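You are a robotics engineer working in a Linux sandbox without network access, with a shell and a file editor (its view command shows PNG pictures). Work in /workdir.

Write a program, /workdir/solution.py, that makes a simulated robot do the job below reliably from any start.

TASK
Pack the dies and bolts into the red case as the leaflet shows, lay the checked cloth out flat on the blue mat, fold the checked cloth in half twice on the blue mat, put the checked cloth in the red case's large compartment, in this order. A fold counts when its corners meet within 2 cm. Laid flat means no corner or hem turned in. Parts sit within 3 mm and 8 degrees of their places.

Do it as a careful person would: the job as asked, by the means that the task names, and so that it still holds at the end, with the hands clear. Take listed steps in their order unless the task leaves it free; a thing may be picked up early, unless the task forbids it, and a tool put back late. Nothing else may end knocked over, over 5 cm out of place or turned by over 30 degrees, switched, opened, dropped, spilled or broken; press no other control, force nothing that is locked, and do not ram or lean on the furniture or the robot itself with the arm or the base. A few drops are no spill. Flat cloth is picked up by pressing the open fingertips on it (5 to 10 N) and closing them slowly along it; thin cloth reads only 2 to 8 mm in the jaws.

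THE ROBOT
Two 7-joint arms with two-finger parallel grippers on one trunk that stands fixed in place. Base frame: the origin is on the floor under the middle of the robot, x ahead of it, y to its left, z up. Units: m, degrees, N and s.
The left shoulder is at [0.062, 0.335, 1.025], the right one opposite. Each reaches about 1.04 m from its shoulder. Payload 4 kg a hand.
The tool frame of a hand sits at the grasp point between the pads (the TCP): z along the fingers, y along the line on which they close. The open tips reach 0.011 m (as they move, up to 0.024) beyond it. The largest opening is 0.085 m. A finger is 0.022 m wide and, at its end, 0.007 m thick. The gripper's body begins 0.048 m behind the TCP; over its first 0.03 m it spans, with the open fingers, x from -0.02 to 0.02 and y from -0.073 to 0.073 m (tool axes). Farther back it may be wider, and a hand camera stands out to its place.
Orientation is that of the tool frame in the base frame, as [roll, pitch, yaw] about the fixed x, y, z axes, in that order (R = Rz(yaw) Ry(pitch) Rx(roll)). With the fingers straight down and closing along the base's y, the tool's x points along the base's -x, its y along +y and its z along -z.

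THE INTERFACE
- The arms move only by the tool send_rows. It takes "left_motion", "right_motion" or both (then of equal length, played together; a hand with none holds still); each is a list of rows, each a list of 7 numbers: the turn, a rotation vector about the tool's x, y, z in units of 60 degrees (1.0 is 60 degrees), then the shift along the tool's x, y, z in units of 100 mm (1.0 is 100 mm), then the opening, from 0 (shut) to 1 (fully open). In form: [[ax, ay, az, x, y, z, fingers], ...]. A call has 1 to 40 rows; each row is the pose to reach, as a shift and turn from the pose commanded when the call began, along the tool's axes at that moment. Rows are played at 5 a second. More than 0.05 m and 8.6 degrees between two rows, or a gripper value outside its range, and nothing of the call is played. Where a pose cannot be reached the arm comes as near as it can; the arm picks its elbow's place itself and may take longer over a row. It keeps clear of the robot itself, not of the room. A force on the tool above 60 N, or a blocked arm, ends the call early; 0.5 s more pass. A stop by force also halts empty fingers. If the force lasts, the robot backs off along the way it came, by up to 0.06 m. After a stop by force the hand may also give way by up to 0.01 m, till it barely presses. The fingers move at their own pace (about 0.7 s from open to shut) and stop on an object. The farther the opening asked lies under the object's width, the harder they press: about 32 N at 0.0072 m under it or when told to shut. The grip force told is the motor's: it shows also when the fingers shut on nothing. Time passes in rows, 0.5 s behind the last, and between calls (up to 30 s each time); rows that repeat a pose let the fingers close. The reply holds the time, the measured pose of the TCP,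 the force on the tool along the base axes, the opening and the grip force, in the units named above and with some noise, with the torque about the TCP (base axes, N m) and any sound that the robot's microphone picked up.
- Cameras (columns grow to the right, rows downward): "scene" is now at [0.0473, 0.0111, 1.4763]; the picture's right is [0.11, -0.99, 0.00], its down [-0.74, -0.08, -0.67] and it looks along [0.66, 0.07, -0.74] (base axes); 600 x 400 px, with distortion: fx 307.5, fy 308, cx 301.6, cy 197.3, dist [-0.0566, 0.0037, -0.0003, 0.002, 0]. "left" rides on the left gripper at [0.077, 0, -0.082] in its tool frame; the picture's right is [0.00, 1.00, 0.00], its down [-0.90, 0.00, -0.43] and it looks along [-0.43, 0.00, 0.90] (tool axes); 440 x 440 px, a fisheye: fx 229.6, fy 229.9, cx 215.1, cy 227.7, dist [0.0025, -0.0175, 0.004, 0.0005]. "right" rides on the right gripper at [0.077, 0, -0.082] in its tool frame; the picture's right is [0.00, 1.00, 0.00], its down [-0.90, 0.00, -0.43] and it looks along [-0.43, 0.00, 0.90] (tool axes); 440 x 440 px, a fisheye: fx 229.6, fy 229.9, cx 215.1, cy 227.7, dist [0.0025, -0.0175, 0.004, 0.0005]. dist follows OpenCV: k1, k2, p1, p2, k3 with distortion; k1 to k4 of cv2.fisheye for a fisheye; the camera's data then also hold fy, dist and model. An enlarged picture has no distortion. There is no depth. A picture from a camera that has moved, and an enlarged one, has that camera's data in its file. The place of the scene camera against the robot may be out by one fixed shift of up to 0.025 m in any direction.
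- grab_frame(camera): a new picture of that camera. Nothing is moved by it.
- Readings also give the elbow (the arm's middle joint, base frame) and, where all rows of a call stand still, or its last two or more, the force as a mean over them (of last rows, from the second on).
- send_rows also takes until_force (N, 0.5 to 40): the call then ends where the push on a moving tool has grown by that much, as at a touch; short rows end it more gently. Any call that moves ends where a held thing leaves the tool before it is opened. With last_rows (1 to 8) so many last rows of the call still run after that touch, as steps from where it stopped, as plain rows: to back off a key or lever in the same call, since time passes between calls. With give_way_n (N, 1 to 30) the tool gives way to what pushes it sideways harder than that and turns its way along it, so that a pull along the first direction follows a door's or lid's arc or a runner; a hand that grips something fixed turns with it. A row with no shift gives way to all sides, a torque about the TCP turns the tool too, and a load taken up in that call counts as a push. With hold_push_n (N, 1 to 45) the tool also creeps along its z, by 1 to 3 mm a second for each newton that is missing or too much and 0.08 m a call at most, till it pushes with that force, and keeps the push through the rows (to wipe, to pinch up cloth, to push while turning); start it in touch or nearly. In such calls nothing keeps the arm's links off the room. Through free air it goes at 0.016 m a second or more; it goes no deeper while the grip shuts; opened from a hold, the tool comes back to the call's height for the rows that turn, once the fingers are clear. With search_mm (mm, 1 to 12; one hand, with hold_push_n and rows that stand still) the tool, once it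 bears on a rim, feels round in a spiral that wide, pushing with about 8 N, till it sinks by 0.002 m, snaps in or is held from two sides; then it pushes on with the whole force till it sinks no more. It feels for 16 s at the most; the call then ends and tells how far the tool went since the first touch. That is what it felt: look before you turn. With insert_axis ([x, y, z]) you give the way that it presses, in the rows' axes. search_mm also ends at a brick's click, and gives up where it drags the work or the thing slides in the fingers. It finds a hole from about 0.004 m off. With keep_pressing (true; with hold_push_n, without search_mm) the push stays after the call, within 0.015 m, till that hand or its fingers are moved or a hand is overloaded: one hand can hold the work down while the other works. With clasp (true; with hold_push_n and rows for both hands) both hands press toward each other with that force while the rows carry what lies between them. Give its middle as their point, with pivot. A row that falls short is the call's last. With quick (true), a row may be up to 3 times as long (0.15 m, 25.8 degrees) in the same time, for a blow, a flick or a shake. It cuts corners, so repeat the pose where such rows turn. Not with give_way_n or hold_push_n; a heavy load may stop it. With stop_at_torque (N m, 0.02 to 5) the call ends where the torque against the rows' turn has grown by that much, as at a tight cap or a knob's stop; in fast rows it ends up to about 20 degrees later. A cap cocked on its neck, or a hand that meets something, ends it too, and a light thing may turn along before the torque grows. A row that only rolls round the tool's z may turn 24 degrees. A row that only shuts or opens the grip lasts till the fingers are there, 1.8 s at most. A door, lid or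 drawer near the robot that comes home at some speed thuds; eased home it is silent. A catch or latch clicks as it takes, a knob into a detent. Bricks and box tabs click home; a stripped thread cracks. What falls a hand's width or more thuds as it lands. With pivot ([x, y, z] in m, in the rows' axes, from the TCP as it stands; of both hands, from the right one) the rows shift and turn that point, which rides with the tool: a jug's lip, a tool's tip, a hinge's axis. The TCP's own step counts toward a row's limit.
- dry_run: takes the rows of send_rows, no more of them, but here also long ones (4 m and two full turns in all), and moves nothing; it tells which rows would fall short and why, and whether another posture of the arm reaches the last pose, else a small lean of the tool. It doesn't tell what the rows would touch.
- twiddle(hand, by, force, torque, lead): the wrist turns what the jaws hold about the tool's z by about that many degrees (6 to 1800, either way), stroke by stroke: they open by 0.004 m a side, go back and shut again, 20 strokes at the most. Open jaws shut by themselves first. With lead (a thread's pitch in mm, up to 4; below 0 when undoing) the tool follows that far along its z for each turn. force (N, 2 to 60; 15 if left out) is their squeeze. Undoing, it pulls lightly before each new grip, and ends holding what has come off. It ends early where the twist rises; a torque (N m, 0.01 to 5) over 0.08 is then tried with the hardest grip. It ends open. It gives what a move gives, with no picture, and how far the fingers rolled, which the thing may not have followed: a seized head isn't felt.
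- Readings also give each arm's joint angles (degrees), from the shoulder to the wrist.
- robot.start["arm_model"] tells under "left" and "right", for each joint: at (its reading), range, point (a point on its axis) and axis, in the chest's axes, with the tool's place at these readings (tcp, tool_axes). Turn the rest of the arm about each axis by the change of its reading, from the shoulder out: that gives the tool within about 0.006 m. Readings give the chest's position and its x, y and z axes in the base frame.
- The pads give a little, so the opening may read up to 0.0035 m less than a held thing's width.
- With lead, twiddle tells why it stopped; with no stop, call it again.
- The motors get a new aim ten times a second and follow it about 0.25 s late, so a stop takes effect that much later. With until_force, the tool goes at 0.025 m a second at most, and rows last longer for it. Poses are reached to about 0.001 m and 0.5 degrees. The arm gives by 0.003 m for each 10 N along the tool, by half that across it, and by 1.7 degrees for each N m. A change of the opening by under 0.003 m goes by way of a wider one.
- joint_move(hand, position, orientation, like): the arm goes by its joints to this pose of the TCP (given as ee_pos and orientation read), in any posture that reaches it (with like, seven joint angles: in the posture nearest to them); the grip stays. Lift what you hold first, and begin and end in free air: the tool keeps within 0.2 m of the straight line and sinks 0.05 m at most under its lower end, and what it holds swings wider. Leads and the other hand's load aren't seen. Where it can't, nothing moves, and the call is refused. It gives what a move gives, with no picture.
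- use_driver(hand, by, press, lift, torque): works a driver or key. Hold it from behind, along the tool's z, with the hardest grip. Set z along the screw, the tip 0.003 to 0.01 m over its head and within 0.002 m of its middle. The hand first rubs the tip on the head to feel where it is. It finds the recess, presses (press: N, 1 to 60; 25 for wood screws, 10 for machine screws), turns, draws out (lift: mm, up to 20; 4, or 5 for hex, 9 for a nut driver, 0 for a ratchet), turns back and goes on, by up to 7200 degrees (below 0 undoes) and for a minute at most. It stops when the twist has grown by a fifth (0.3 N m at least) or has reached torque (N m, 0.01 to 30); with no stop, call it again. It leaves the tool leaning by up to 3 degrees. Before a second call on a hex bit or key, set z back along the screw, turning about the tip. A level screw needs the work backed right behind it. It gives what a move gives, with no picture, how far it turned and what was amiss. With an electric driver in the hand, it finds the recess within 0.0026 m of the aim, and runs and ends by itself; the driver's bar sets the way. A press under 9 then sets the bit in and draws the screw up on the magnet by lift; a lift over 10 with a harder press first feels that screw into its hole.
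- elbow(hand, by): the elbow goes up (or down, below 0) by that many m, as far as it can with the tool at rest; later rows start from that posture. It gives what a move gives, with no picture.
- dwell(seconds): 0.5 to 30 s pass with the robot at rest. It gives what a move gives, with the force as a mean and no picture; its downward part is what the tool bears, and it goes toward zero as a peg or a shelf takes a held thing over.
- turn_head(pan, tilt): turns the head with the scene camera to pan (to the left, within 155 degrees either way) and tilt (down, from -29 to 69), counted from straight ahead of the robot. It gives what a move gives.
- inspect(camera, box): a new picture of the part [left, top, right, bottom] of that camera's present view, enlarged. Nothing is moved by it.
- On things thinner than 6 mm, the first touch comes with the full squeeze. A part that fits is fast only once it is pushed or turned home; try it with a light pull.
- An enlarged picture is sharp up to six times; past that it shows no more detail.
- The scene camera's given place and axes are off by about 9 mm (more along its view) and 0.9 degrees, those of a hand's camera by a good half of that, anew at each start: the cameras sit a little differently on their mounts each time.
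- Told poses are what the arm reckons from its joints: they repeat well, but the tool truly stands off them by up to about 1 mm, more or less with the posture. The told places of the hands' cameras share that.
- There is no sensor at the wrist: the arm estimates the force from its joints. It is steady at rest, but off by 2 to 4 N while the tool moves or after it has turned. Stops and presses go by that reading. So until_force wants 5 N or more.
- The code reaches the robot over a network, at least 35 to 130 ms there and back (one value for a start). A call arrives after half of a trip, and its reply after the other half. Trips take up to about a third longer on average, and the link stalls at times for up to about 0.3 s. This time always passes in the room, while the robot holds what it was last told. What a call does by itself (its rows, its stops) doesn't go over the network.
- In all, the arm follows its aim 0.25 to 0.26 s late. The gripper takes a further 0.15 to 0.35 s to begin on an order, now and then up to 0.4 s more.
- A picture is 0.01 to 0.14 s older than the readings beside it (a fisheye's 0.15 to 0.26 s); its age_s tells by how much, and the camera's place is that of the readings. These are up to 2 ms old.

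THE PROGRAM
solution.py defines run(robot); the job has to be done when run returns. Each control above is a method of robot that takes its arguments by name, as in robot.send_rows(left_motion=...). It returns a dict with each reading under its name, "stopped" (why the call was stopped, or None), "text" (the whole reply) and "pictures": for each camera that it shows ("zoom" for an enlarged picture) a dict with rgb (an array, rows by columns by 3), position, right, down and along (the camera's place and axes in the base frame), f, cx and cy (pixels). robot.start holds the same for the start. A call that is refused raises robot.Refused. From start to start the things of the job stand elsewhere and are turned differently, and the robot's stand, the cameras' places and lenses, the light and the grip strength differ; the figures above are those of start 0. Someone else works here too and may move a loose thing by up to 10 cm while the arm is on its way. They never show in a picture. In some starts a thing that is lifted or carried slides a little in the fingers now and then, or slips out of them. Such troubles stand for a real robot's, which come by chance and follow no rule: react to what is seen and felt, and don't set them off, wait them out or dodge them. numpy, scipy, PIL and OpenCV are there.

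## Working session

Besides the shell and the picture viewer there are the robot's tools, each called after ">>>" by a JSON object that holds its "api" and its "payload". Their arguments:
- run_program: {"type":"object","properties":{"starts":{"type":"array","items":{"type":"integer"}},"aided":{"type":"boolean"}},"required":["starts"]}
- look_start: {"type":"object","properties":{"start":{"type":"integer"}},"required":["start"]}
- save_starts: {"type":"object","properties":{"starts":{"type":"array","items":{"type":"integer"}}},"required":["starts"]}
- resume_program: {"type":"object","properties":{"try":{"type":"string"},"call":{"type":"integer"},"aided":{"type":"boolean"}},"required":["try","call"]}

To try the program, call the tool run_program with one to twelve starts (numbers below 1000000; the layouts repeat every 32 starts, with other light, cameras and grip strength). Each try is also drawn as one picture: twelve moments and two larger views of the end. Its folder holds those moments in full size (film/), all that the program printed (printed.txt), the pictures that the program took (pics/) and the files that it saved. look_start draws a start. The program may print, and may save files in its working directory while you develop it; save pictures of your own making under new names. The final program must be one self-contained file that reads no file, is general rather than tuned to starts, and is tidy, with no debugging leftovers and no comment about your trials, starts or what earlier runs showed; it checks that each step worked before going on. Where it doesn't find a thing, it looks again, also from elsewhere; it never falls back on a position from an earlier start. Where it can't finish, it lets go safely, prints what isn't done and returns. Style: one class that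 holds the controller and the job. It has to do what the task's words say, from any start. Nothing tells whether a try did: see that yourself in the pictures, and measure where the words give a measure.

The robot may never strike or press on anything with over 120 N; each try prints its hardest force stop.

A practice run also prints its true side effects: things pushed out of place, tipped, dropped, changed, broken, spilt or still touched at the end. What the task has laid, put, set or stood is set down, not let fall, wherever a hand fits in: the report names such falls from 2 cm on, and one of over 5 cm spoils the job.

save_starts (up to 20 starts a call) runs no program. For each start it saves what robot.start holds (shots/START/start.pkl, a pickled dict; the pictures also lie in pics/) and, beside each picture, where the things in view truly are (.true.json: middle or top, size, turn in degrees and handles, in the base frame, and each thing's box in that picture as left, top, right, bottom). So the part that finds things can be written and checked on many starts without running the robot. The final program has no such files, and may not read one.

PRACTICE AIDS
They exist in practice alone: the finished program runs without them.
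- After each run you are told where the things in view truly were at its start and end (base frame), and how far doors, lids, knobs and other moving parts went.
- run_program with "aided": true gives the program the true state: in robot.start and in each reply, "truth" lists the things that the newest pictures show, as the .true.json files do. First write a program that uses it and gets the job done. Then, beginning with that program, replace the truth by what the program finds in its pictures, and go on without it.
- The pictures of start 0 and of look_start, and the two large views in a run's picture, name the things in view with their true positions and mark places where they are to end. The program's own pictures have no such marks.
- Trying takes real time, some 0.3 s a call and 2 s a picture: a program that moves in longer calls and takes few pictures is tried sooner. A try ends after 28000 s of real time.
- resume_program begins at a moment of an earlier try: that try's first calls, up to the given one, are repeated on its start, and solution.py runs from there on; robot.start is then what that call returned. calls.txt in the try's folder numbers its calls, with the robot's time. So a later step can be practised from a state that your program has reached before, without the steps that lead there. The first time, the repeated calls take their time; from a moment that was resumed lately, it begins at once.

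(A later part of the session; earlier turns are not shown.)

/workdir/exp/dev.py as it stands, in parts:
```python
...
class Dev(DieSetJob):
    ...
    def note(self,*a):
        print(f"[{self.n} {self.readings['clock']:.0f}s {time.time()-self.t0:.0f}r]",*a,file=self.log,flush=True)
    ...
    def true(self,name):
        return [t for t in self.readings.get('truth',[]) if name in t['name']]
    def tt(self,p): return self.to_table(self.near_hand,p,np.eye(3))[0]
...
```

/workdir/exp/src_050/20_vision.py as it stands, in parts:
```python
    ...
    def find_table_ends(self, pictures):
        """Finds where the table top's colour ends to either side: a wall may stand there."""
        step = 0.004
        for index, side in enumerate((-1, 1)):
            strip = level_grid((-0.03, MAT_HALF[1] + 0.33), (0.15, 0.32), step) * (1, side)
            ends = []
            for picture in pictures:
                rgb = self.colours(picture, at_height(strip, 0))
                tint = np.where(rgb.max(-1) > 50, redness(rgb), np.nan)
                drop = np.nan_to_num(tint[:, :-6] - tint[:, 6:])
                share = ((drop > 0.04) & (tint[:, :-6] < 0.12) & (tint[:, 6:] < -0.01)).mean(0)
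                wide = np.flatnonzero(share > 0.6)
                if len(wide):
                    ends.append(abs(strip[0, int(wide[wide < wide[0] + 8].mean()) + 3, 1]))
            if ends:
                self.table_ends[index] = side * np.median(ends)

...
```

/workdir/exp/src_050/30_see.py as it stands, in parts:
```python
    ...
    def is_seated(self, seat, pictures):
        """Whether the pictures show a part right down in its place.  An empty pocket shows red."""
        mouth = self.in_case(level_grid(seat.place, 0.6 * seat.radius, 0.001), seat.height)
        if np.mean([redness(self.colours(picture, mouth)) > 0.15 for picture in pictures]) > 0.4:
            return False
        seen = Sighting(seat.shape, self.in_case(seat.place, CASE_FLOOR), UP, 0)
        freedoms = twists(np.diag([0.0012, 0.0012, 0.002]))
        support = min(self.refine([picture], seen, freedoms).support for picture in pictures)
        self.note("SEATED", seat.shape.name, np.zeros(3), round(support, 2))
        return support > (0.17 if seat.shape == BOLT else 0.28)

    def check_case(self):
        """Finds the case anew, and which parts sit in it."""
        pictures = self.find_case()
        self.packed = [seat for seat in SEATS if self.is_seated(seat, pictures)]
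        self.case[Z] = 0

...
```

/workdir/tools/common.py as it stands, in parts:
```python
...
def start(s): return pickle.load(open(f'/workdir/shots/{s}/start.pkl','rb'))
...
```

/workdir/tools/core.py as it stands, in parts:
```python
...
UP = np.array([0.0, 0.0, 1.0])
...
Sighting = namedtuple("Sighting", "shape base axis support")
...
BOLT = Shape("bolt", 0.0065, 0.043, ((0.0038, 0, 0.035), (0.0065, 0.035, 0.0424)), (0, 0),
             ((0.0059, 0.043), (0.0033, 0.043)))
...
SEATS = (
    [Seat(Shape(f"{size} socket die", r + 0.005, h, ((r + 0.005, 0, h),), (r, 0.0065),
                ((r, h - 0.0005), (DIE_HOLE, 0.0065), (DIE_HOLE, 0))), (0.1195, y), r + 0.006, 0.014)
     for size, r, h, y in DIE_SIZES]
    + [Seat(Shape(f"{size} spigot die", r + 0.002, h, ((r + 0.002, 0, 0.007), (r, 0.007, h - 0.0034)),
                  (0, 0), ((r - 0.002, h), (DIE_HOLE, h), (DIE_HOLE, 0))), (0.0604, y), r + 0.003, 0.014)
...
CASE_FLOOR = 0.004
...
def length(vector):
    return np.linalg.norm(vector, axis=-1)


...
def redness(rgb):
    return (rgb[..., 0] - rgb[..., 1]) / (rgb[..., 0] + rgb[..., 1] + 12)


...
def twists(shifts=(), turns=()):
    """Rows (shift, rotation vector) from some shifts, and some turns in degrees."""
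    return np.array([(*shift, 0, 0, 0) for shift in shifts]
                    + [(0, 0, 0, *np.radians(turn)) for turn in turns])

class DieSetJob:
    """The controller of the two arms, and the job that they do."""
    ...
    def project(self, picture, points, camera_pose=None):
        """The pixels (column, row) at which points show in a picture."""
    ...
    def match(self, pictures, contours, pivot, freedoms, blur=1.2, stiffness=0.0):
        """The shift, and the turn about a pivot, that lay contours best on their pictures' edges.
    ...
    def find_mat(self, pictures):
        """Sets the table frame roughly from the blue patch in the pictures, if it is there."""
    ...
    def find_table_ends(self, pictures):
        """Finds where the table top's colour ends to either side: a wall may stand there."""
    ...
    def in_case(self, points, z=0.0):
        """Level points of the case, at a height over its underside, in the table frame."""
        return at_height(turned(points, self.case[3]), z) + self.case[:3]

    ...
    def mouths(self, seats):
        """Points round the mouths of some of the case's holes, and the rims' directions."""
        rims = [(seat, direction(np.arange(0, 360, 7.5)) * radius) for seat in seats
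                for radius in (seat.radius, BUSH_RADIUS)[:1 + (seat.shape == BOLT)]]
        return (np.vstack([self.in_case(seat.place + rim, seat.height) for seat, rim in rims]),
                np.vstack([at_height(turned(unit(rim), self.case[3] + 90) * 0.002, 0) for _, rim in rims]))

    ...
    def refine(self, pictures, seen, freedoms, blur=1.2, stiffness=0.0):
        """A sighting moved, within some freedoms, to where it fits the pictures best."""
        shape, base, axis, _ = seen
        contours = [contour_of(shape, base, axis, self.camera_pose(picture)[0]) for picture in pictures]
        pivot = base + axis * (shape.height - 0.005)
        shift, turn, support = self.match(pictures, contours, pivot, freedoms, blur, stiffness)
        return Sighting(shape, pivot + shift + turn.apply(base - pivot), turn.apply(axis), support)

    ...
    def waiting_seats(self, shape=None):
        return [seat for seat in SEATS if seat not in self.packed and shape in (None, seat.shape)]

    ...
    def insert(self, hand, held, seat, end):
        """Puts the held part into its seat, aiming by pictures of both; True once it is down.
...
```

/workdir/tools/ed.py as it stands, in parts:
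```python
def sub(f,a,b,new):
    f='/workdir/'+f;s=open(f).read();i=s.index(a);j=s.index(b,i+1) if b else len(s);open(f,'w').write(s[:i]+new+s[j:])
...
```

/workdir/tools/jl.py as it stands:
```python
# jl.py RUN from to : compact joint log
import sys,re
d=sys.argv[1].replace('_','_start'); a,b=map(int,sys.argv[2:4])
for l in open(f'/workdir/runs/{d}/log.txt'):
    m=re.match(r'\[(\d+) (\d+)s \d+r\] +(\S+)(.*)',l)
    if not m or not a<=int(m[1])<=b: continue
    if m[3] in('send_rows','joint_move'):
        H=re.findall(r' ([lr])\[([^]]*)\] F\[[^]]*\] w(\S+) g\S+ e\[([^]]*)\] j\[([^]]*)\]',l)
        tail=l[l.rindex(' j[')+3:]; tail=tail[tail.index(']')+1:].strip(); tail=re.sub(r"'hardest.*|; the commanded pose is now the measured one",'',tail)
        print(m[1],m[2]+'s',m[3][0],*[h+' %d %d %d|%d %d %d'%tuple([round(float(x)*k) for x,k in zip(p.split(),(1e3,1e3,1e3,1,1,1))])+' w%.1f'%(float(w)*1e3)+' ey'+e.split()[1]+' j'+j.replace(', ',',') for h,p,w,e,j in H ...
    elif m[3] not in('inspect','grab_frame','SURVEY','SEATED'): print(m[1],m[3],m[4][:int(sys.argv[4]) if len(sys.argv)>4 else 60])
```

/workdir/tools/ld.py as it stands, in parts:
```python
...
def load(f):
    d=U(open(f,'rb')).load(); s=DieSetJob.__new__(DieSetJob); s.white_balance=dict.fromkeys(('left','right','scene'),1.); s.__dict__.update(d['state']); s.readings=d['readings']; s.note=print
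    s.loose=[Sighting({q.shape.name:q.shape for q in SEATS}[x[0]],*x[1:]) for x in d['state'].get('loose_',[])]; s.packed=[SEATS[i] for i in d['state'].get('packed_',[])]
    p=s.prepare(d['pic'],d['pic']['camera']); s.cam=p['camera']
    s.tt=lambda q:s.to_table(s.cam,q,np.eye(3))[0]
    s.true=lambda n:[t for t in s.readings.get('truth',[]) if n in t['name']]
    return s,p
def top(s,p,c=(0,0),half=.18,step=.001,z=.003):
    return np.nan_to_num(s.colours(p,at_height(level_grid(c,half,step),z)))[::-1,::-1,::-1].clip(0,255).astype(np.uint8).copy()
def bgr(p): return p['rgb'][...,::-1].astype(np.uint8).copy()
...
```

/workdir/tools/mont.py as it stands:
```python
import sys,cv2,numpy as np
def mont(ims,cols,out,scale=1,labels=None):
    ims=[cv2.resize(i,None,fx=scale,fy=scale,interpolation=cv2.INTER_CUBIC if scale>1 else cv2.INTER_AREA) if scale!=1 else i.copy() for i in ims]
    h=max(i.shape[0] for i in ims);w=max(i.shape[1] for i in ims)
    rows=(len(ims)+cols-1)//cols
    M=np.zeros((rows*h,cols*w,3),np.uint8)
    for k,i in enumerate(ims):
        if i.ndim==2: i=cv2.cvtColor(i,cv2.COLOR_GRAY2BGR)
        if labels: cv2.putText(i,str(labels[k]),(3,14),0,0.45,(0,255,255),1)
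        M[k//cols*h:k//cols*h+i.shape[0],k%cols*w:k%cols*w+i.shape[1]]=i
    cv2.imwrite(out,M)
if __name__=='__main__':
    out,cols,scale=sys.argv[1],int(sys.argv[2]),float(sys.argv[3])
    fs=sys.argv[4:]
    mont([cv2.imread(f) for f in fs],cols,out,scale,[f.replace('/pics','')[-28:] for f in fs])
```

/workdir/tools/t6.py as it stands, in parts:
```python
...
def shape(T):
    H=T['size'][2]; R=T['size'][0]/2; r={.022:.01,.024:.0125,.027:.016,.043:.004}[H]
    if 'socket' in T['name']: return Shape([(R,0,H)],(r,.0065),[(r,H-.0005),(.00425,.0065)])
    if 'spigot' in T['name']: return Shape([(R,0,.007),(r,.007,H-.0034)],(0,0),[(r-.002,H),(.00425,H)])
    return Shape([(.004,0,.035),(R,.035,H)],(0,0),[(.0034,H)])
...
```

View /workdir/view/a.png

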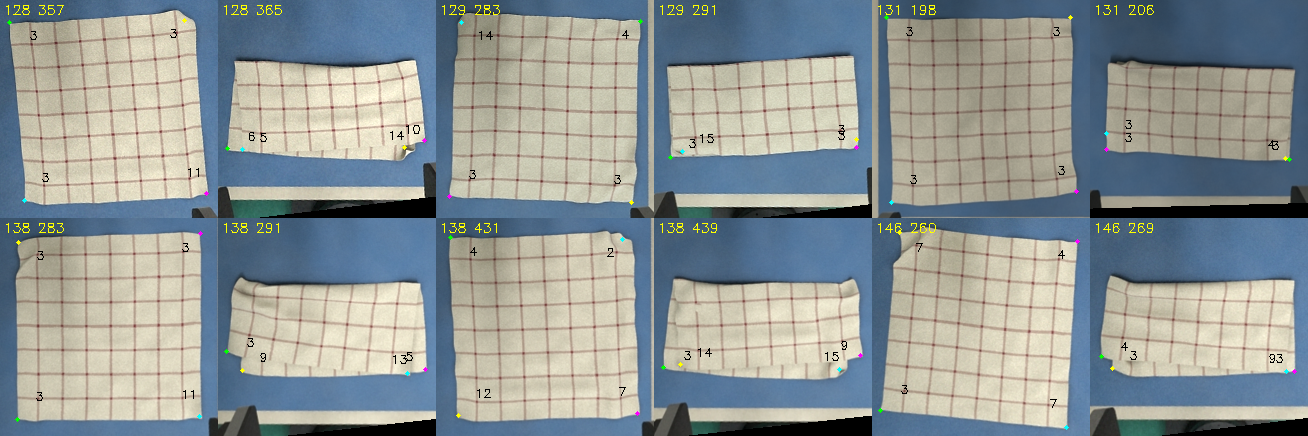

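```bash
cd /workdir/tools; cat > f1.py <<'E'
import sys,re,glob,numpy as np,ast
N=r'-?\d*\.?\d+(?:e-?\d+)?'
for r in sys.argv[1:]:
 for d in sorted(glob.glob(f'/workdir/runs/{r}_*')):
    st=d.split('start')[1]; C=None; f=None
    for l in open(d+'/log.txt'):
        m=re.match(r'\[(\d+) (\d+)s (\d+)r\] (\S*)(.*)',l)
        if not m: continue
        n,t,real,k,r=m.groups()
        if k=='FOLD': f=[float(x) for x in re.findall(N,r)]; C0=C; W='';car=''
        if k=='TURN': f='T'; C0=C
        if f and k=='PINCH': W=[round(float(x)*1e3,1) for x in re.findall(N,r)]
        if f and k=='SCOOP': car=r
        if f and k=='CARRY': car=[x[-1][1:] for x in ast.literal_eval(r.strip().replace(']] [[',']],[['))]
        if k=='CLOTH':
            C=np.array(ast.literal_eval(r[r.index('[['):r.index(']]')+2]))*1000
            I=lambda v:','.join('%d'%x for x in v)
            if f=='T':
                print('        F2',W,car,'rel. to lowest:',*[I(C[i]-C0[far[1]]*(1,1,0)) for i in(far[1],near[1],near[0],far[0])])
            elif f:
                o=np.argsort(C0[:,0]); near=o[:2][np.argsort(-C0[o[:2],1])]; far=o[2:][np.argsort(-C0[o[2:],1])]
                P=np.array(f[2:6]).reshape(2,2)*1000
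                off=[(np.linalg.norm(C0[far[i],:2]-P[i])-np.linalg.norm(C0[near[i],:2]-P[i])) for i in(0,1)]
                print(st,n,'turn%d'%f[1],'p',f[7],f[9],W,car,'side',I([np.linalg.norm(C0[far[i]]-C0[near[i]]) for i in(0,1)]),'off',I(off),'top-bot L',I(C[near[0]]-C[far[0]]),'R',I(C[near[1]]-C[far[1]]),'botx',I(C[far,0]))
            f=None
E
python3 f1.py 051
```

```text
128 365 turn-1 p 12.0 12.0 [1.9, 1.7] [[12, 0], [12, 0]] side 254,248 off 5,0 top-bot L -1,-21,-1 R 10,-28,-4 botx -129,-127
        F2 [3.1]  left 0 12 0.4 -1 rel. to lowest: -7,-13,12 4,-47,3 8,-57,27 0,-47,17
129 291 turn93 p 12.0 24.0 [1.9, 1.6] [[12, 0], [24, -36]] side 249,259 off -154,149 top-bot L 5,-250,-12 R 26,-266,0 botx -123,-132
        F2 [2.4]  left 0 0 1 -1 rel. to lowest: 6,-268,13 26,-265,3 11,-262,3 18,-260,4
131 206 turn-91 p 18.0 12.0 [1.6, 1.6] [[12, 36], [12, 0]] side 265,248 off 152,-138 top-bot L 38,262,0 R 13,256,-1 botx -132,-130
        F2 [7.2]  right 0 0 1 -1 rel. to lowest: -5,7,3 -2,-15,5 24,10,19 -1,-3,3
131 316 turn-92 p 18.0 12.0 [1.6, 1.6] [[12, 36], [12, 0]] side 264,252 off 142,-142 top-bot L 14,266,1 R 19,258,-4 botx -125,-133
        F2 [2.8]  right 0 0 1 -1 rel. to lowest: -4,10,4 5,-6,21 -4,10,12 4,2,3
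133 241 turn-96 p 30.0 12.0 [1.6, 1.2] [[24, 36], [12, 0]] side 255,260 off 142,-148 top-bot L 16,259,2 R 12,259,-1 botx -126,-132
133 273 turn-95 p 30.0 12.0 [1.6, 1.6] [[24, 36], [12, 0]] side 257,255 off 140,-142 top-bot L 8,264,3 R 7,257,-7 botx -124,-130
        F2 [2.8]  right 0 0 1 -1 rel. to lowest: -2,8,6 -10,0,12 -11,6,12 4,10,4
133 462 turn-89 p 30.0 12.0 [1.6, 1.6] [[24, 36], [12, 0]] side 259,255 off 147,-138 top-bot L 18,265,2 R 18,256,-3 botx -132,-128
135 327 turn-1 p -12.0 12.0 [1.9, 1.9] [[-12, 0], [12, 0]] side 253,265 off 4,-4 top-bot L 5,-10,10 R -1,-1,1 botx -131,-132
        F2 [2.4]  left 0 6 0.4 -1 rel. to lowest: 0,2,3 -4,7,3 3,1,7 -1,13,14
138 291 turn-1 p 12.0 12.0 [1.5, 1.5] [[12, 0], [12, 0]] side 253,262 off 0,2 top-bot L 27,22,-6 R -4,26,8 botx -127,-126
        F2 [2.7]  left 0 6 0.4 -1 rel. to lowest: 0,0,4 -7,25,6 4,27,9 -6,18,3
138 439 turn0 p 12.0 12.0 [2.0, 1.5] [[12, 0], [12, 0]] side 254,249 off 5,0 top-bot L 4,-25,11 R 20,-30,-6 botx -126,-129
142 362 turn-1 p 12.0 12.0 [1.6, 1.6] [[12, 0], [12, 0]] side 265,248 off 0,-2 top-bot L 1,-1,2 R 5,-2,8 botx -130,-131
        F2 [2.4]  left 0 6 0.4 -1 rel. to lowest: 0,0,3 2,4,7 -2,-8,13 -4,7,14
144 387 turn0 p 12.0 12.0 [1.9, 0.4]  side 262,257 off 2,4 top-bot L -230,13,-2 R -232,5,0 botx 110,113
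144 403 turn0 p 12.0 12.0 [1.9, 1.6] [[12, 0], [12, 0]] side 260,262 off 2,1 top-bot L 0,8,8 R 7,3,2 botx -130,-128
        F2 [2.4]  left 0 12 0.4 -1 rel. to lowest: 2,2,3 2,12,4 1,-3,3 -7,14,5
144 481 turn5 p 12.0 12.0 [1.9, 1.9] [[12, 0], [12, 0]] side 259,260 off 1,1 top-bot L -5,-4,1 R 1,-5,0 botx -127,-133
        F2 [2.4]  left 0 6 0.4 -1 rel. to lowest: 2,1,3 -2,2,5 -2,1,20 -1,13,18
144 555 turn9 p 12.0 12.0 [1.9, 1.9] [[12, 0], [12, 0]] side 259,255 off 5,2 top-bot L 1,-3,11 R -3,-3,2 botx -129,-127
146 269 turn4 p 12.0 12.0 [1.5, 2.1] [[12, 0], [12, 0]] side 255,266 off -2,2 top-bot L 18,15,1 R 0,12,6 botx -130,-134
        F2 [1.5]  left 0 6 0.4 -1 rel. to lowest: 0,-1,3 -1,14,8 8,31,12 -25,187,3
146 375 turn-2 p 12.0 12.0 [2.1, 1.5] [[12, 0], [12, 0]] side 262,249 off 2,0 top-bot L -2,-5,1 R -3,0,3 botx -131,-128
        F2 [2.5]  left 0 6 0.4 -1 rel. to lowest: -2,4,12 -7,7,11 -7,-1,13 -7,11,14
152 383 turn-3 p 12.0 24.0 [1.5, 1.5] [[12, 0], [24, 0]] side 259,263 off 3,0 top-bot L 2,-7,-2 R -2,-8,2 botx -123,-130
        F2 [2.9]  left 0 0 0.7 -1 rel. to lowest: 0,1,4 -1,-8,6 3,-10,9 -2,6,11
152 467 turn3 p 12.0 12.0 [2.0, 2.0] [[12, 0], [24, 0]] side 263,264 off 3,3 top-bot L 0,-5,1 R -3,4,-1 botx -131,-129
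        F2 [2.4]  left 0 0 0.7 -1 rel. to lowest: 1,5,7 -5,12,4 -5,25,23 2,21,28
152 544 turn0 p 12.0 12.0 [2.0, 2.0] [[12, 0], [24, 0]] side 251,260 off 0,5 top-bot L 1,7,0 R -2,11,3 botx -129,-128
```

```bash
cd /workdir/runs; python3 - <<'E'
import glob,re,hashlib
seen=set()
for d in sorted(glob.glob('0*')):
    try: s=open(d+'/solution.py').read()
    except: continue
    for m in re.finditer(r'    def (let_go|unpinch|release_cloth|lay_down|press_open)\(.*?(?=\n    def |\ndef |\nclass |\Z)',s,re.S):
        h=hashlib.md5(m[0].encode()).hexdigest()
        if h not in seen:
            seen.add(h); doc=re.search(r'"""(.*?)"""',m[0],re.S); print(d,m[1],'PUSH' if 'hold_push' in m[0] else '',doc and doc[1][:150])
E
grep -h -o "w0\.00[2-5][0-9]* g[0-9.]*" 0[0-3]*/log.txt | awk '{g=substr($2,2); if (g>2 && g<15) c++} END{print c, NR}'; sed -n '/def stow_cloth/,/def put_cloth/p' ../exp/40_cloth_031.py.txt | head -30
```

```text
006_start0 let_go  None
015_start0 let_go  None
028_start0 let_go  Opens the hands by a gap and lifts them; a sweep on the way lays the pinched ridge over.
042_start111 let_go  None
049_start111 let_go  None
 3024
    def stow_cloth(self, cloth):
        """Takes the folded cloth by its crease and draws it over the case's wall into the
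        compartment; True if it then lies there as it should."""
        aheads, heights = (0.165, 0.115, 0.025, -0.025, -0.04), (0.025, 0.05, 0.05, 0.035, 0.014)
        for _ in range(4):
            trailing, crease = self.middle_lines(cloth)[0]
            spot = crease + (SCOOP_GAP / 2 - 0.008) * unit(trailing - crease)
            points = self.in_case(COMPARTMENT + np.outer(aheads, (0, 1)), heights)
            poses = self.handiest({
                hand: self.scoop_choices(hand, spot, bearing(crease - trailing) + 90, points[-1])
                for hand in HANDS})
            (hand, pose), = poses.items()
            if self.pinch(poses, trailing):
                self.lost_at = points[2, :2]
                self.go({hand: touching(points, self.case[3], pose[PITCH], np.zeros(5), 0)}, step=0.025)
                self.let_go([hand], 0.014, 0.018 * direction(self.case[3] - 90))
                return self.is_stowed()
            self.let_go([hand])
            cloth = self.look_at_cloth()
            if not self.is_folded(cloth, (0.5, 0.5)):
                break
        return False

    def put_cloth_away(self):
```

```bash
cd /workdir/runs; python3 - <<'E'
import glob,re,ast,numpy as np
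for d in sorted(glob.glob('02[5-9]*')+glob.glob('03*')):
    prev=None
    for l in open(d+'/log.txt'):
        if '] CLOTH' in l:
            C=np.array(ast.literal_eval(l[l.index('[['):l.index(']]')+2]))*1000; g=np.linalg.norm(C[:,None]-C,axis=-1).max()
            if 'CLOTH 0 ' in l and prev is not None: print(d,int(prev[0]),(prev[1]-prev[1][0]).astype(int)[1:].tolist(),'->',int(g),(C-C[0]).astype(int)[1:].tolist())
            prev=g,C
E
cat ../exp/g2.py ../b.sh; cat ../exp/g1.py | head -30
```

```text
030_start50 37 [[30, -23, 0], [3, -5, 5], [2, 1, 4]] -> 22 [[1, 0, -5], [3, -22, 0], [8, -4, 5]]
031_start69 26 [[2, 3, 0], [-4, 0, -9], [9, -21, -9]] -> 34 [[12, 12, 16], [7, 33, 8], [13, 27, -6]]
031_start71 30 [[14, -22, 1], [4, -4, 4], [2, 5, 7]] -> 28 [[9, -25, -4], [2, -21, 1], [9, -2, 13]]
031_start74 44 [[-11, -35, -1], [-14, -35, -1], [17, -3, 2]] -> 39 [[-10, -37, -2], [-13, -37, -2], [11, -16, 8]]
031_start84 21 [[4, 8, 0], [6, 1, 0], [12, -12, 0]] -> 30 [[15, 26, 7], [13, 24, 6], [19, 19, -1]]
031_start88 27 [[12, -17, -18], [4, -8, -24], [-4, 5, -24]] -> 40 [[25, 26, -14], [19, 33, -14], [9, 37, -11]]
032_start108 17 [[-2, 3, 0], [-15, 9, 3], [-7, 4, 3]] -> 23 [[-1, 0, 0], [-11, 1, 7], [-12, -19, 5]]
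032_start111 37 [[16, 2, 0], [-18, 16, 8], [-9, 11, 0]] -> 242 [[-49, -196, 4], [-20, -228, 42], [-122, -11, 6]]
032_start115 17 [[-14, 5, 0], [-17, -2, 0], [-7, -2, 1]] -> 42 [[-6, -2, 1], [-15, -2, 6], [19, 23, 3]]
032_start117 16 [[-8, -7, 4], [-4, -13, -2], [2, -16, -2]] -> 31 [[18, 0, 17], [-9, 1, 0], [-3, 7, 3]]
class E(C):
    def at(self,p,heading,pitch,roll=0,gap=0.):
        q=touching(np.array(p,float),np.array([heading],float),pitch,roll,gap)[0]; return q
    def thru(self,*st,**o): return self.go({h:[q[h] for q in st] for h in st[0]},**o)
    def see(self,size=None):
        c=self.look_at_cloth()
        if size: self.flaws(c,size)
        return c
    def last(self):
        import glob
        d=pickle.load(open([f for f in sorted(glob.glob(f'/workdir/runs/{FROM[0]}/p*.pkl')) if int(f[-7:-4])<=FROM[1]][-1],'rb'))
        return self.cloth_in(self.prepare(d['pic'],d['pic']['camera']))
    def rel(self,tag):
        o=self.own()
        self.note('X',tag,*[(h[0],round(self.width(h)*1000,1),[((q-fingertips(self.pose(h)))*1000).round().astype(int).tolist() for q in o if length((q-fingertips(self.pose(h)))[:2])<.09]) for h in HANDS if self.gap[h]<.03])
    def close(self,h,r=.06):
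        p=fingertips(self.pose(h)); self.peek([p+(r,r,.01),p-(r,r,.05)])
    def shut(self,poses,n=8,shift=None,step=.006):
        hover=self.hover_over(poses); k=int(max(p[GAP] for p in poses.values())/step); ks=[1]*5+list(np.linspace(1,0,k+1)[1:])+[0]
        self.move({h:[changed(p,at_height((shift or {}).get(h,(0,0)),0)*(1-a),gap=p[GAP]*b) for a,b in zip(ks,ks[1:])] for h,p in hover.items()},hold_push_n=n)
    def lift(self,hs,z): self.move({h:[changed(self.pose(h),UP*z)]*2 for h in hs},.02)
def run(robot):
    s=E.resume(robot,*FROM); s.CAP=9999
    k=int(open('/workdir/K').read()); open('/workdir/K','w').write(str(k+1))
    try: go(s,k)
    except Exception: s.note(traceback.format_exc()); print('EXC',traceback.format_exc()[-300:])
    for l in open('log.txt'):
        if '] X' in l: print(l.strip().replace(', ',','))
cd /workdir; python3 tools/build.py exp/dev.py exp/g0.py exp/g2.py exp/f2.py exp/x.py; python3 -m py_compile solution.py
class E(C):
    REAL=2700; CAP=1500; direct=False; LAST=1500
    def plan_fold(self,ends,end,open_end):
        if open_end is None or not self.direct: return super().plan_fold(ends,end,open_end)
        chord=bearing(ends[0]-ends[1]); turn=wrap(-chord,180)
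        M=self.trailing(np.array([-.068,-.07]),-90,.12,.04); M[-1,2]=end[2]
        st=self.abreast(M,chord+turn,length(ends[0]-ends[1])-.03)
        if np.isinf(self.strain([at_height(ends,0),*st])): return np.inf,None,st,turn
        poses,cost=self.pair_up({h:self.crease_choices(h,e,i,np.array_equal(e,open_end)) for h,e,i in zip(HANDS,ends,(chord+180,chord))})
        if poses: cost+=self.plan_carry(poses,st,turn)[1]
        return cost,poses,st,turn
    def bare_lower_layer(self,edge,inward):
        if self.direct: self.pat(edge+turned((.012,-.12),inward),.002)
        super().bare_lower_layer(edge,inward); self.note('BARED'); self.look_at_cloth()
    def hoist(self,poses,over,goal,turn,span,lean=None):
        r=super().hoist(poses,over,goal,turn,span,lean)
        if lean is None and span<.15: self.peek([goal+(0,.13,.03),goal+(-.05,-.13,-.17)])
        return r
    def clamp(self,c):
        a,b=self.middle_lines(c)[0 if self.direct else 1]; u=unit(b-a); gap=.04; ch={}
        for h in HANDS:
            sg,pt=combinations((1,-1),(0,-12,12,24,36,48)).T
            P=touching(at_height(b-.008*u,.004),bearing(u)+90*sg,pt,8*sg,gap)
            ch[h]=self.cheapest(h,P,np.abs(pt)+.1*np.abs(wrap(P[:,3]-self.outward(h,b)))+500*(h!=self.packer))
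        poses=self.handiest(ch); (h,p),=poses.items()
        self.travel({**self.rest,h:p},.09); self.hang('over')
        q=touching(at_height(b-.008*u,.010),p[3:4],p[4],0,0)[0]
        self.move({h:[changed(p,gap=.028),changed((p+q)/2,gap=.016),q,q]}); self.hang('clamp')
        return h,q,bearing(u)
    def shift(self,c,real):
```

```bash
cd /workdir/runs; for d in 051_*; do echo -n "${d:9}: "; grep -h "SEATED bolt" $d/log.txt | head -14 | awk '{printf "%s:%d ", substr($1,2),$NF*100}'; echo; done; cd ../tools; cat > t32.py <<'E'
from ld import *
ims=[];lab=[]
for st,ns in ((131,(21,22)),(133,(21,22)),(128,(21,22,218,219)),(129,(195,196))):
  fs=sorted(glob.glob(f'/workdir/runs/051_start{st}/p*.pkl'))
  s=load([f for f in fs if int(f[-7:-4])>ns[-1]][0])[0]
  for n in ns:
    f=[f for f in fs if int(f[-7:-4])<=n][-1]; _,p=load(f); c=s.in_case(SEATS[6].place,.03); q=s.project(p,c); r=length(s.project(p,c+np.array([0,.03,0]))-q)
    M=np.array([[90/r,0,90-q[0]*90/r],[0,90/r,90-q[1]*90/r]]); ims.append(cv2.warpAffine(bgr(p),M,(180,180))); lab.append(f'{st} {f[-7:-4]}')
mont(ims,5,'/workdir/view/a.png',1,lab)
E
python3 t32.py
```

```text
128: 21:1 21:2 186:39 211:34 221:48 221:46 
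129: 22:6 22:10 83:6 83:8 173:35 188:39 195:35 195:42 308:35 308:40 
131: 21:27 21:30 63:28 63:30 159:30 159:31 334:30 334:28 
133: 22:25 22:27 66:26 66:27 151:25 151:28 290:26 290:28 
135: 22:-2 22:1 174:4 174:5 199:30 251:36 258:50 258:45 354:47 354:45 
138: 22:3 22:2 213:34 238:40 245:44 245:46 
142: 22:1 22:4 167:3 167:1 200:34 215:37 222:46 222:46 379:47 379:45 
144: 22:-2 22:3 119:1 119:3 190:34 253:49 253:5 281:34 288:49 288:43 503:50 503:44 
146: 22:0 22:5 178:31 203:30 210:51 210:43 397:47 397:43 
148: 
152: 25:2 25:3 221:34 281:49 281:5 312:34 319:50 319:43 405:48 405:42 
158: 22:6 22:3 123:5 123:3 236:7 236:4 342:6 342:2 504:7 504:1 
```

View /workdir/view/a.png

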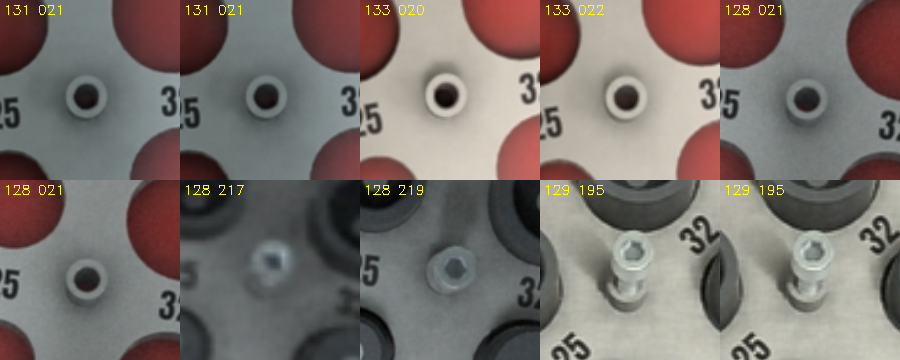

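```bash
cd /workdir/tools; cat > t33.py <<'E'
from ld import *
R=[]
for d in sorted(glob.glob('/workdir/runs/051_*')+glob.glob('/workdir/runs/031_*')):
  fs=sorted(glob.glob(d+'/p*.pkl')); case=None; done=set()
  for l in open(d+'/log.txt'):
    m=re.match(r'\[(\d+) .*?\] (CASE|SEAT) \[(.*?)\]',l)
    if m: case=np.array(m[3].split(),float); kind=m[2]
    m=re.match(r'\[(\d+) .*?\] SEATED bolt',l)
    if m and m[1] not in done:
        done.add(m[1]); F=[f for f in fs if int(f[-7:-4])<=int(m[1])][-(2 if kind=='CASE' else 1):]; L=[load(f) for f in F]; s=L[-1][0]; P=[x[1] for x in L]; s.case=case
        for seat in (SEATS[6:] if kind=='CASE' else s.waiting_seats()[:1]):
            tr=any(length((s.tt(t['centre'])-s.in_case(seat.place))[:2])<.004 for t in s.true('bolt'))
            seen=Sighting(seat.shape,s.in_case(seat.place,CASE_FLOOR),UP,0); fr=twists(np.diag([.0012,.0012,.002]))
            b=[s.refine([p],seen,fr).support for p in P]; e=[s.match([p],[s.mouths([seat])],UP,fr/2)[2] for p in P]
            R.append((tr,kind,min(b),max(e),np.mean(b)-np.mean(e)))
for tr in (0,1):
  for kind in('CASE','SEAT'):
    A=np.array([r[2:] for r in R if r[0]==tr and r[1]==kind])
    if len(A): print(tr,kind,len(A),A.min(0).round(2),A.max(0).round(2))
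E
python3 t33.py; grep -v "TROUBLE" ../runs/051_start148/log.txt | head -5 | cut -c1-150; python3 - <<'E'
import sys; sys.path.insert(0,'.')
from ld import *
class R: start=pickle.load(open('/workdir/runs/051_start148/start.pkl','rb'))
j=DieSetJob(R); P=list(j.first_pictures.values()); print(j.find_mat(P),j.frame['left']); j.find_table_ends(P); print(j.table_ends)
mont([top(j,p,(0,0),(.25,.8),.003,0) for p in P],2,'/workdir/view/a.png',1,['l','r','s'])
E
```

```text
0 CASE 101 [-0.02  0.54 -0.53] [ 0.31  0.74 -0.28]
1 CASE 63 [0.22 0.24 0.04] [0.54 0.53 0.29]
1 SEAT 50 [ 0.25  0.12 -0.02] [0.42 0.36 0.17]
[1 9s 6r]   joint_move {} r[-0.3113 -0.278   0.2001  0.2     0.1     0.2     0.085 ] F[-3.8, -0.1, 2.7] w0.0853 g0.0 e[-0.55 -0.36  0.7 ] j[18, 12, 0,
[2 10s 8r]   send_rows {'left_motion': 2} l[ -0.2841   0.27     0.2861 180.1     -0.      -0.2      0.085 ] F[-0.5, -1.0, 0.0] w0.0853 g0.1 e[-0.57  0
[3 18s 14r]   joint_move {} l[-0.311   0.2699  0.1999  0.2    -0.      0.2     0.085 ] F[-0.8, 0.5, -0.3] w0.0853 g0.0 e[-0.56  0.27  0.7 ] j[3, 10, 3
[3 18s 15r] TIGHT -0.017 0.388
[4 21s 17r]   joint_move {} r[-0.311  -0.2778  0.2     0.1    -0.1     0.      0.085 ] F[-3.3, 1.3, 3.2] w0.0853 g0.1 e[-0.57 -0.31  0.69] j[53, 14, 4
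True [0.695  0.0575 0.74   0.    ]
[np.float64(-0.4280000000000002), np.float64(0.4200000000000002)]
```

View /workdir/view/a.png

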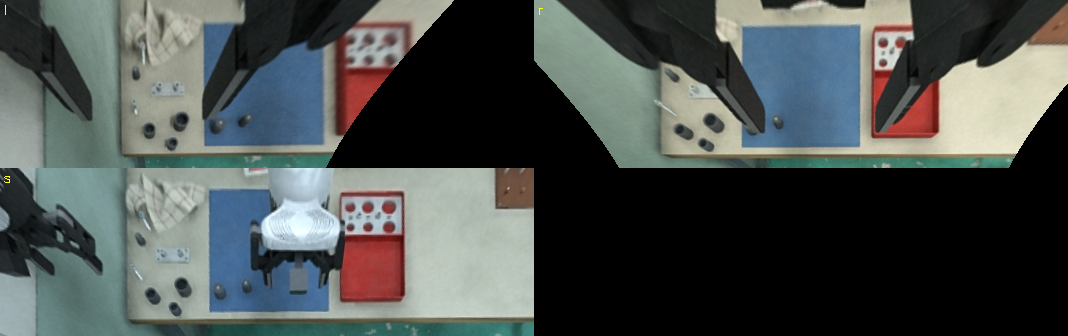

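```bash
cd /workdir && python3 - <<'E'
import sys; sys.path.insert(0,'tools')
from ed import *
sub('src/20_vision.py',"                tint = np.where(rgb.max","            if ends:","""                tint = np.where(rgb.max(-1) > 50, redness(rgb), np.nan)
                runs = np.lib.stride_tricks.sliding_window_view(tint, 16, axis=1)
                before, after = runs[..., :5], runs[..., -6:].max(-1)
                drops = (before.min(-1) - after > 0.035) & (before.max(-1) < 0.1) & (after < -0.01)
                wide = np.flatnonzero(drops.mean(0) > 0.5)
                if len(wide):
                    ends.append(abs(strip[0, int(wide[wide < wide[0] + 8].mean()) + 7, 1]))
""")
sub('src/30_see.py',"        support = min(self.refine([picture], seen","    def check_case","""        support = self.refine(pictures, seen, freedoms).support
        bare = self.match(pictures, [self.mouths([seat])] * len(pictures), seen.base, freedoms / 2)[2]
        self.note("SEATED", seat.shape.name, np.zeros(3), round(support, 2), round(bare, 2))
        return support > (max(bare - 0.14, 0.15) if seat.shape == BOLT else 0.28)

""")
E
python3 tools/build.py; cd tools; cat > t34.py <<'E'
from ld import *
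seen={}
for f in glob.glob('/workdir/shots/*/start.pkl')+glob.glob('/workdir/runs/*/start.pkl'):
    n=int(re.findall(r'(\d+)/start.pkl',f)[0])
    if n in seen: continue
    class R: start=pickle.load(open(f,'rb'))
    if 'arm_model' not in R.start or len(R.start['pictures'])<3: continue
    j=DieSetJob(R); P=list(j.first_pictures.values()); ok=j.find_mat(P); j.find_table_ends(P); e=list(j.table_ends); k=0
    for p in P: j.table_ends=[-np.inf,np.inf]; j.find_table_ends([p]); k+=np.isfinite(j.table_ends[1])
    seen[n]=(ok,*e,k)
A=np.array(list(seen.values())); print(len(A),A.min(0),A.max(0),np.bincount(A[:,3].astype(int)),[(n,round(v[2],3),int(v[3])) for n,v in seen.items() if v[3]<2 or v[2]>.45])
E
python3 t34.py; python3 jl.py 051_144 238 242 150; python3 jl.py 051_144 304 306;  python3 jl.py 051_129 69 70 150; python3 jl.py 051_131 48 50 150; grep -h "^\[70 " ../runs/051_start129/log.txt | tail -1 | cut -c1-200;  grep -h "^\[50 " ../runs/051_start131/log.txt | tail -1 | cut -c1-200
```

```text
80 [1.     -inf 0.412 1.   ] [1.     -inf 0.444 3.   ] [ 0  9 20 51] [(16, np.float64(0.436), 1), (1, np.float64(0.428), 1), (65, np.float64(0.432), 1), (33, np.float64(0.424), 1), (105, np.float64(0.432), 1), (96, np.float64(0.412), 1), (129, np.float64(0.424), 1), (71, np.float64(0.424), 1), (128, np.float64(0.42), 1)]
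238 542s s l -110 -57 44|29 67 0 w13.2 ey-0.06 j60,68,1,83,-101,-68,31 stopped in row 14 (left hand): the force on the tool changed by as much as was asked; the commanded pose now l
238 LOWER  [-0.      0.0002  0.0003]
239 544s s l -110 -57 89|29 66 0 w19.6 ey-0.05 j60,63,1,85,-102,-69,35 
239 TRUE  [([0.087, -0.326, 0.025], 0), ([-0.093, -0.047, 0.023], 0)]
239 MOVE  bolt 8.0 right [ -0.0958  -0.0475   0.0584 -12.349   24.       0.       0.029 ] [ 0.0847 -0.2683  0.0604 -5.0881 24.      0.      0.018 ] [ 0.0872 -0
239 TIGHT  -0.092 0.188
240 550s s l -289 242 188|4 10 1 w85.2 ey0.38 j-47,20,-67,122,-148,-45,137 r -125 -108 114|-11 20 0 w60.4 ey-0.27 j26,41,-17,91,41,42,-77 stopped in row 13 (left hand): the arm was blocked (upper arm on something outside) {'the left upper arm leant
240 TROUBLE  an arm is held up (stopped in row 13 (left hand): the arm was blocked (upper arm on something outside); the commanded pose is now the measured one)
240 TIGHT  -0.041 0.223
241 554s s r -316 -519 200|0 0 0 w85.2 ey-0.49 j-53,17,-38,112,12,55,9 {'the left upper arm leant on something, up to 19 N': '', 'stops so far': 1}
242 564s j l -289 242 188|4 10 1 w85.2 ey0.3 j-18,10,-29,123,13,40,-23 {'the left upper arm leant on something, up to 13 N': '', 'stops so far': 1}
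304 699s s l -23 52 33|-101 12 0 w1.9 ey0.16 j18,61,9,58,-22,63,99 r 57 21 28|79 54 0 w1.6 ey-0.41 j-2,86,-55,48,3,36,78 {'stops so far': 1}
304 PINCH  True [0.0019, 0.0016]
304 CARRY  [[258, 12, 12], [237, -12, 24], [216, -24, 24], [194, -24, 
304 TIGHT  -0.092 0.014
305 708s s l -156 52 311|-197 -24 22 w1.9 ey0.38 j-32,28,-63,95,8,45,175 r -166 -45 309|-4 24 14 w1.6 ey-0.32 j31,20,-10,88,13,46,-48 stopped in row 33 (left hand): the arm was blocked (upper arm on something outside) {'the left upper arm leant
305 TROUBLE  an arm is held up (stopped in row 33 (left hand): the arm w
306 709s s l -160 47 298|-198 -25 20 w1.9 ey0.38 j-31,28,-64,97,12,42,171 r -165 -46 290|-4 24 14 w1.6 ey-0.31 j32,21,-10,90,14,43,-49 stopped in row 1 (left hand): the arm was blocked (upper arm on something outside) {'the left upper arm leant 
69 148s s l 115 -297 85|-27 18 0 w40.0 ey-0.2 j26,73,77,64,106,-69,-161 
69 TRUE  [([0.114, -0.296, 0.016], 0)]
69 MOVE  large socket die 19.0 left [  0.0556   0.3729   0.0316 126.5408  30.       0.       0.058 ] [  0.1129  -0.3576   0.0356 -30.4768  30.       0.       
69 TIGHT  -0.092 0.178
70 153s s l 102 -150 100|6 21 0 w59.9 ey-0.22 j31,85,104,86,93,-84,-175 r -559 -414 200|0 0 0 w85.3 ey-0.33 j18,14,-6,112,1,54,20 {'left hand out of reach, approached as far as the arm can': 'row 6 (row 6: joint 7 at its end (1 is at the sh
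70 TROUBLE  an arm is held up (row 6: joint 7 at its end (1 is at the shoulder); short by 0.021 m)
70 TIGHT  -0.092 0.171
48 106s s r 116 -246 86|76 23 0 w35.2 ey-0.19 j-32,50,45,91,118,-70,-49 
48 TRUE  [([0.117, -0.244, 0.015], 0)]
48 MOVE  medium socket die 44.0 right [ -0.1363   0.3856   0.0315 -68.6068  -6.       0.       0.051 ] [ 0.1165 -0.2962  0.0355 -4.2901 -6.      0.      0.04 
48 TIGHT  -0.092 0.102
49 112s s l -569 278 200|0 0 0 w85.2 ey0.24 j31,10,-3,117,1,53,10 r -26 109 101|-5 7 0 w60.0 ey0.16 j39,83,106,92,97,-98,-175 {'right hand out of reach, approached as far as the arm can': 'row 12 (row 12: joint 7 at its end (1 is at the
50 113s s l -569 278 200|0 0 0 w85.2 ey0.24 j31,10,-4,117,1,53,10 r -28 110 100|-5 7 0 w60.0 ey0.16 j37,90,115,92,91,-108,-175 {'right hand out of reach, approached as far as the arm can': 'row 1 (row 1: joint 7 at its end (1 is at the s
50 TROUBLE  an arm is held up (row 1: joint 7 at its end (1 is at the shoulder); short by 0.021 m)
50 TIGHT  -0.092 0.094
[70 153s 328r] TIGHT -0.092 0.171
[50 113s 230r] TIGHT -0.092 0.094
```

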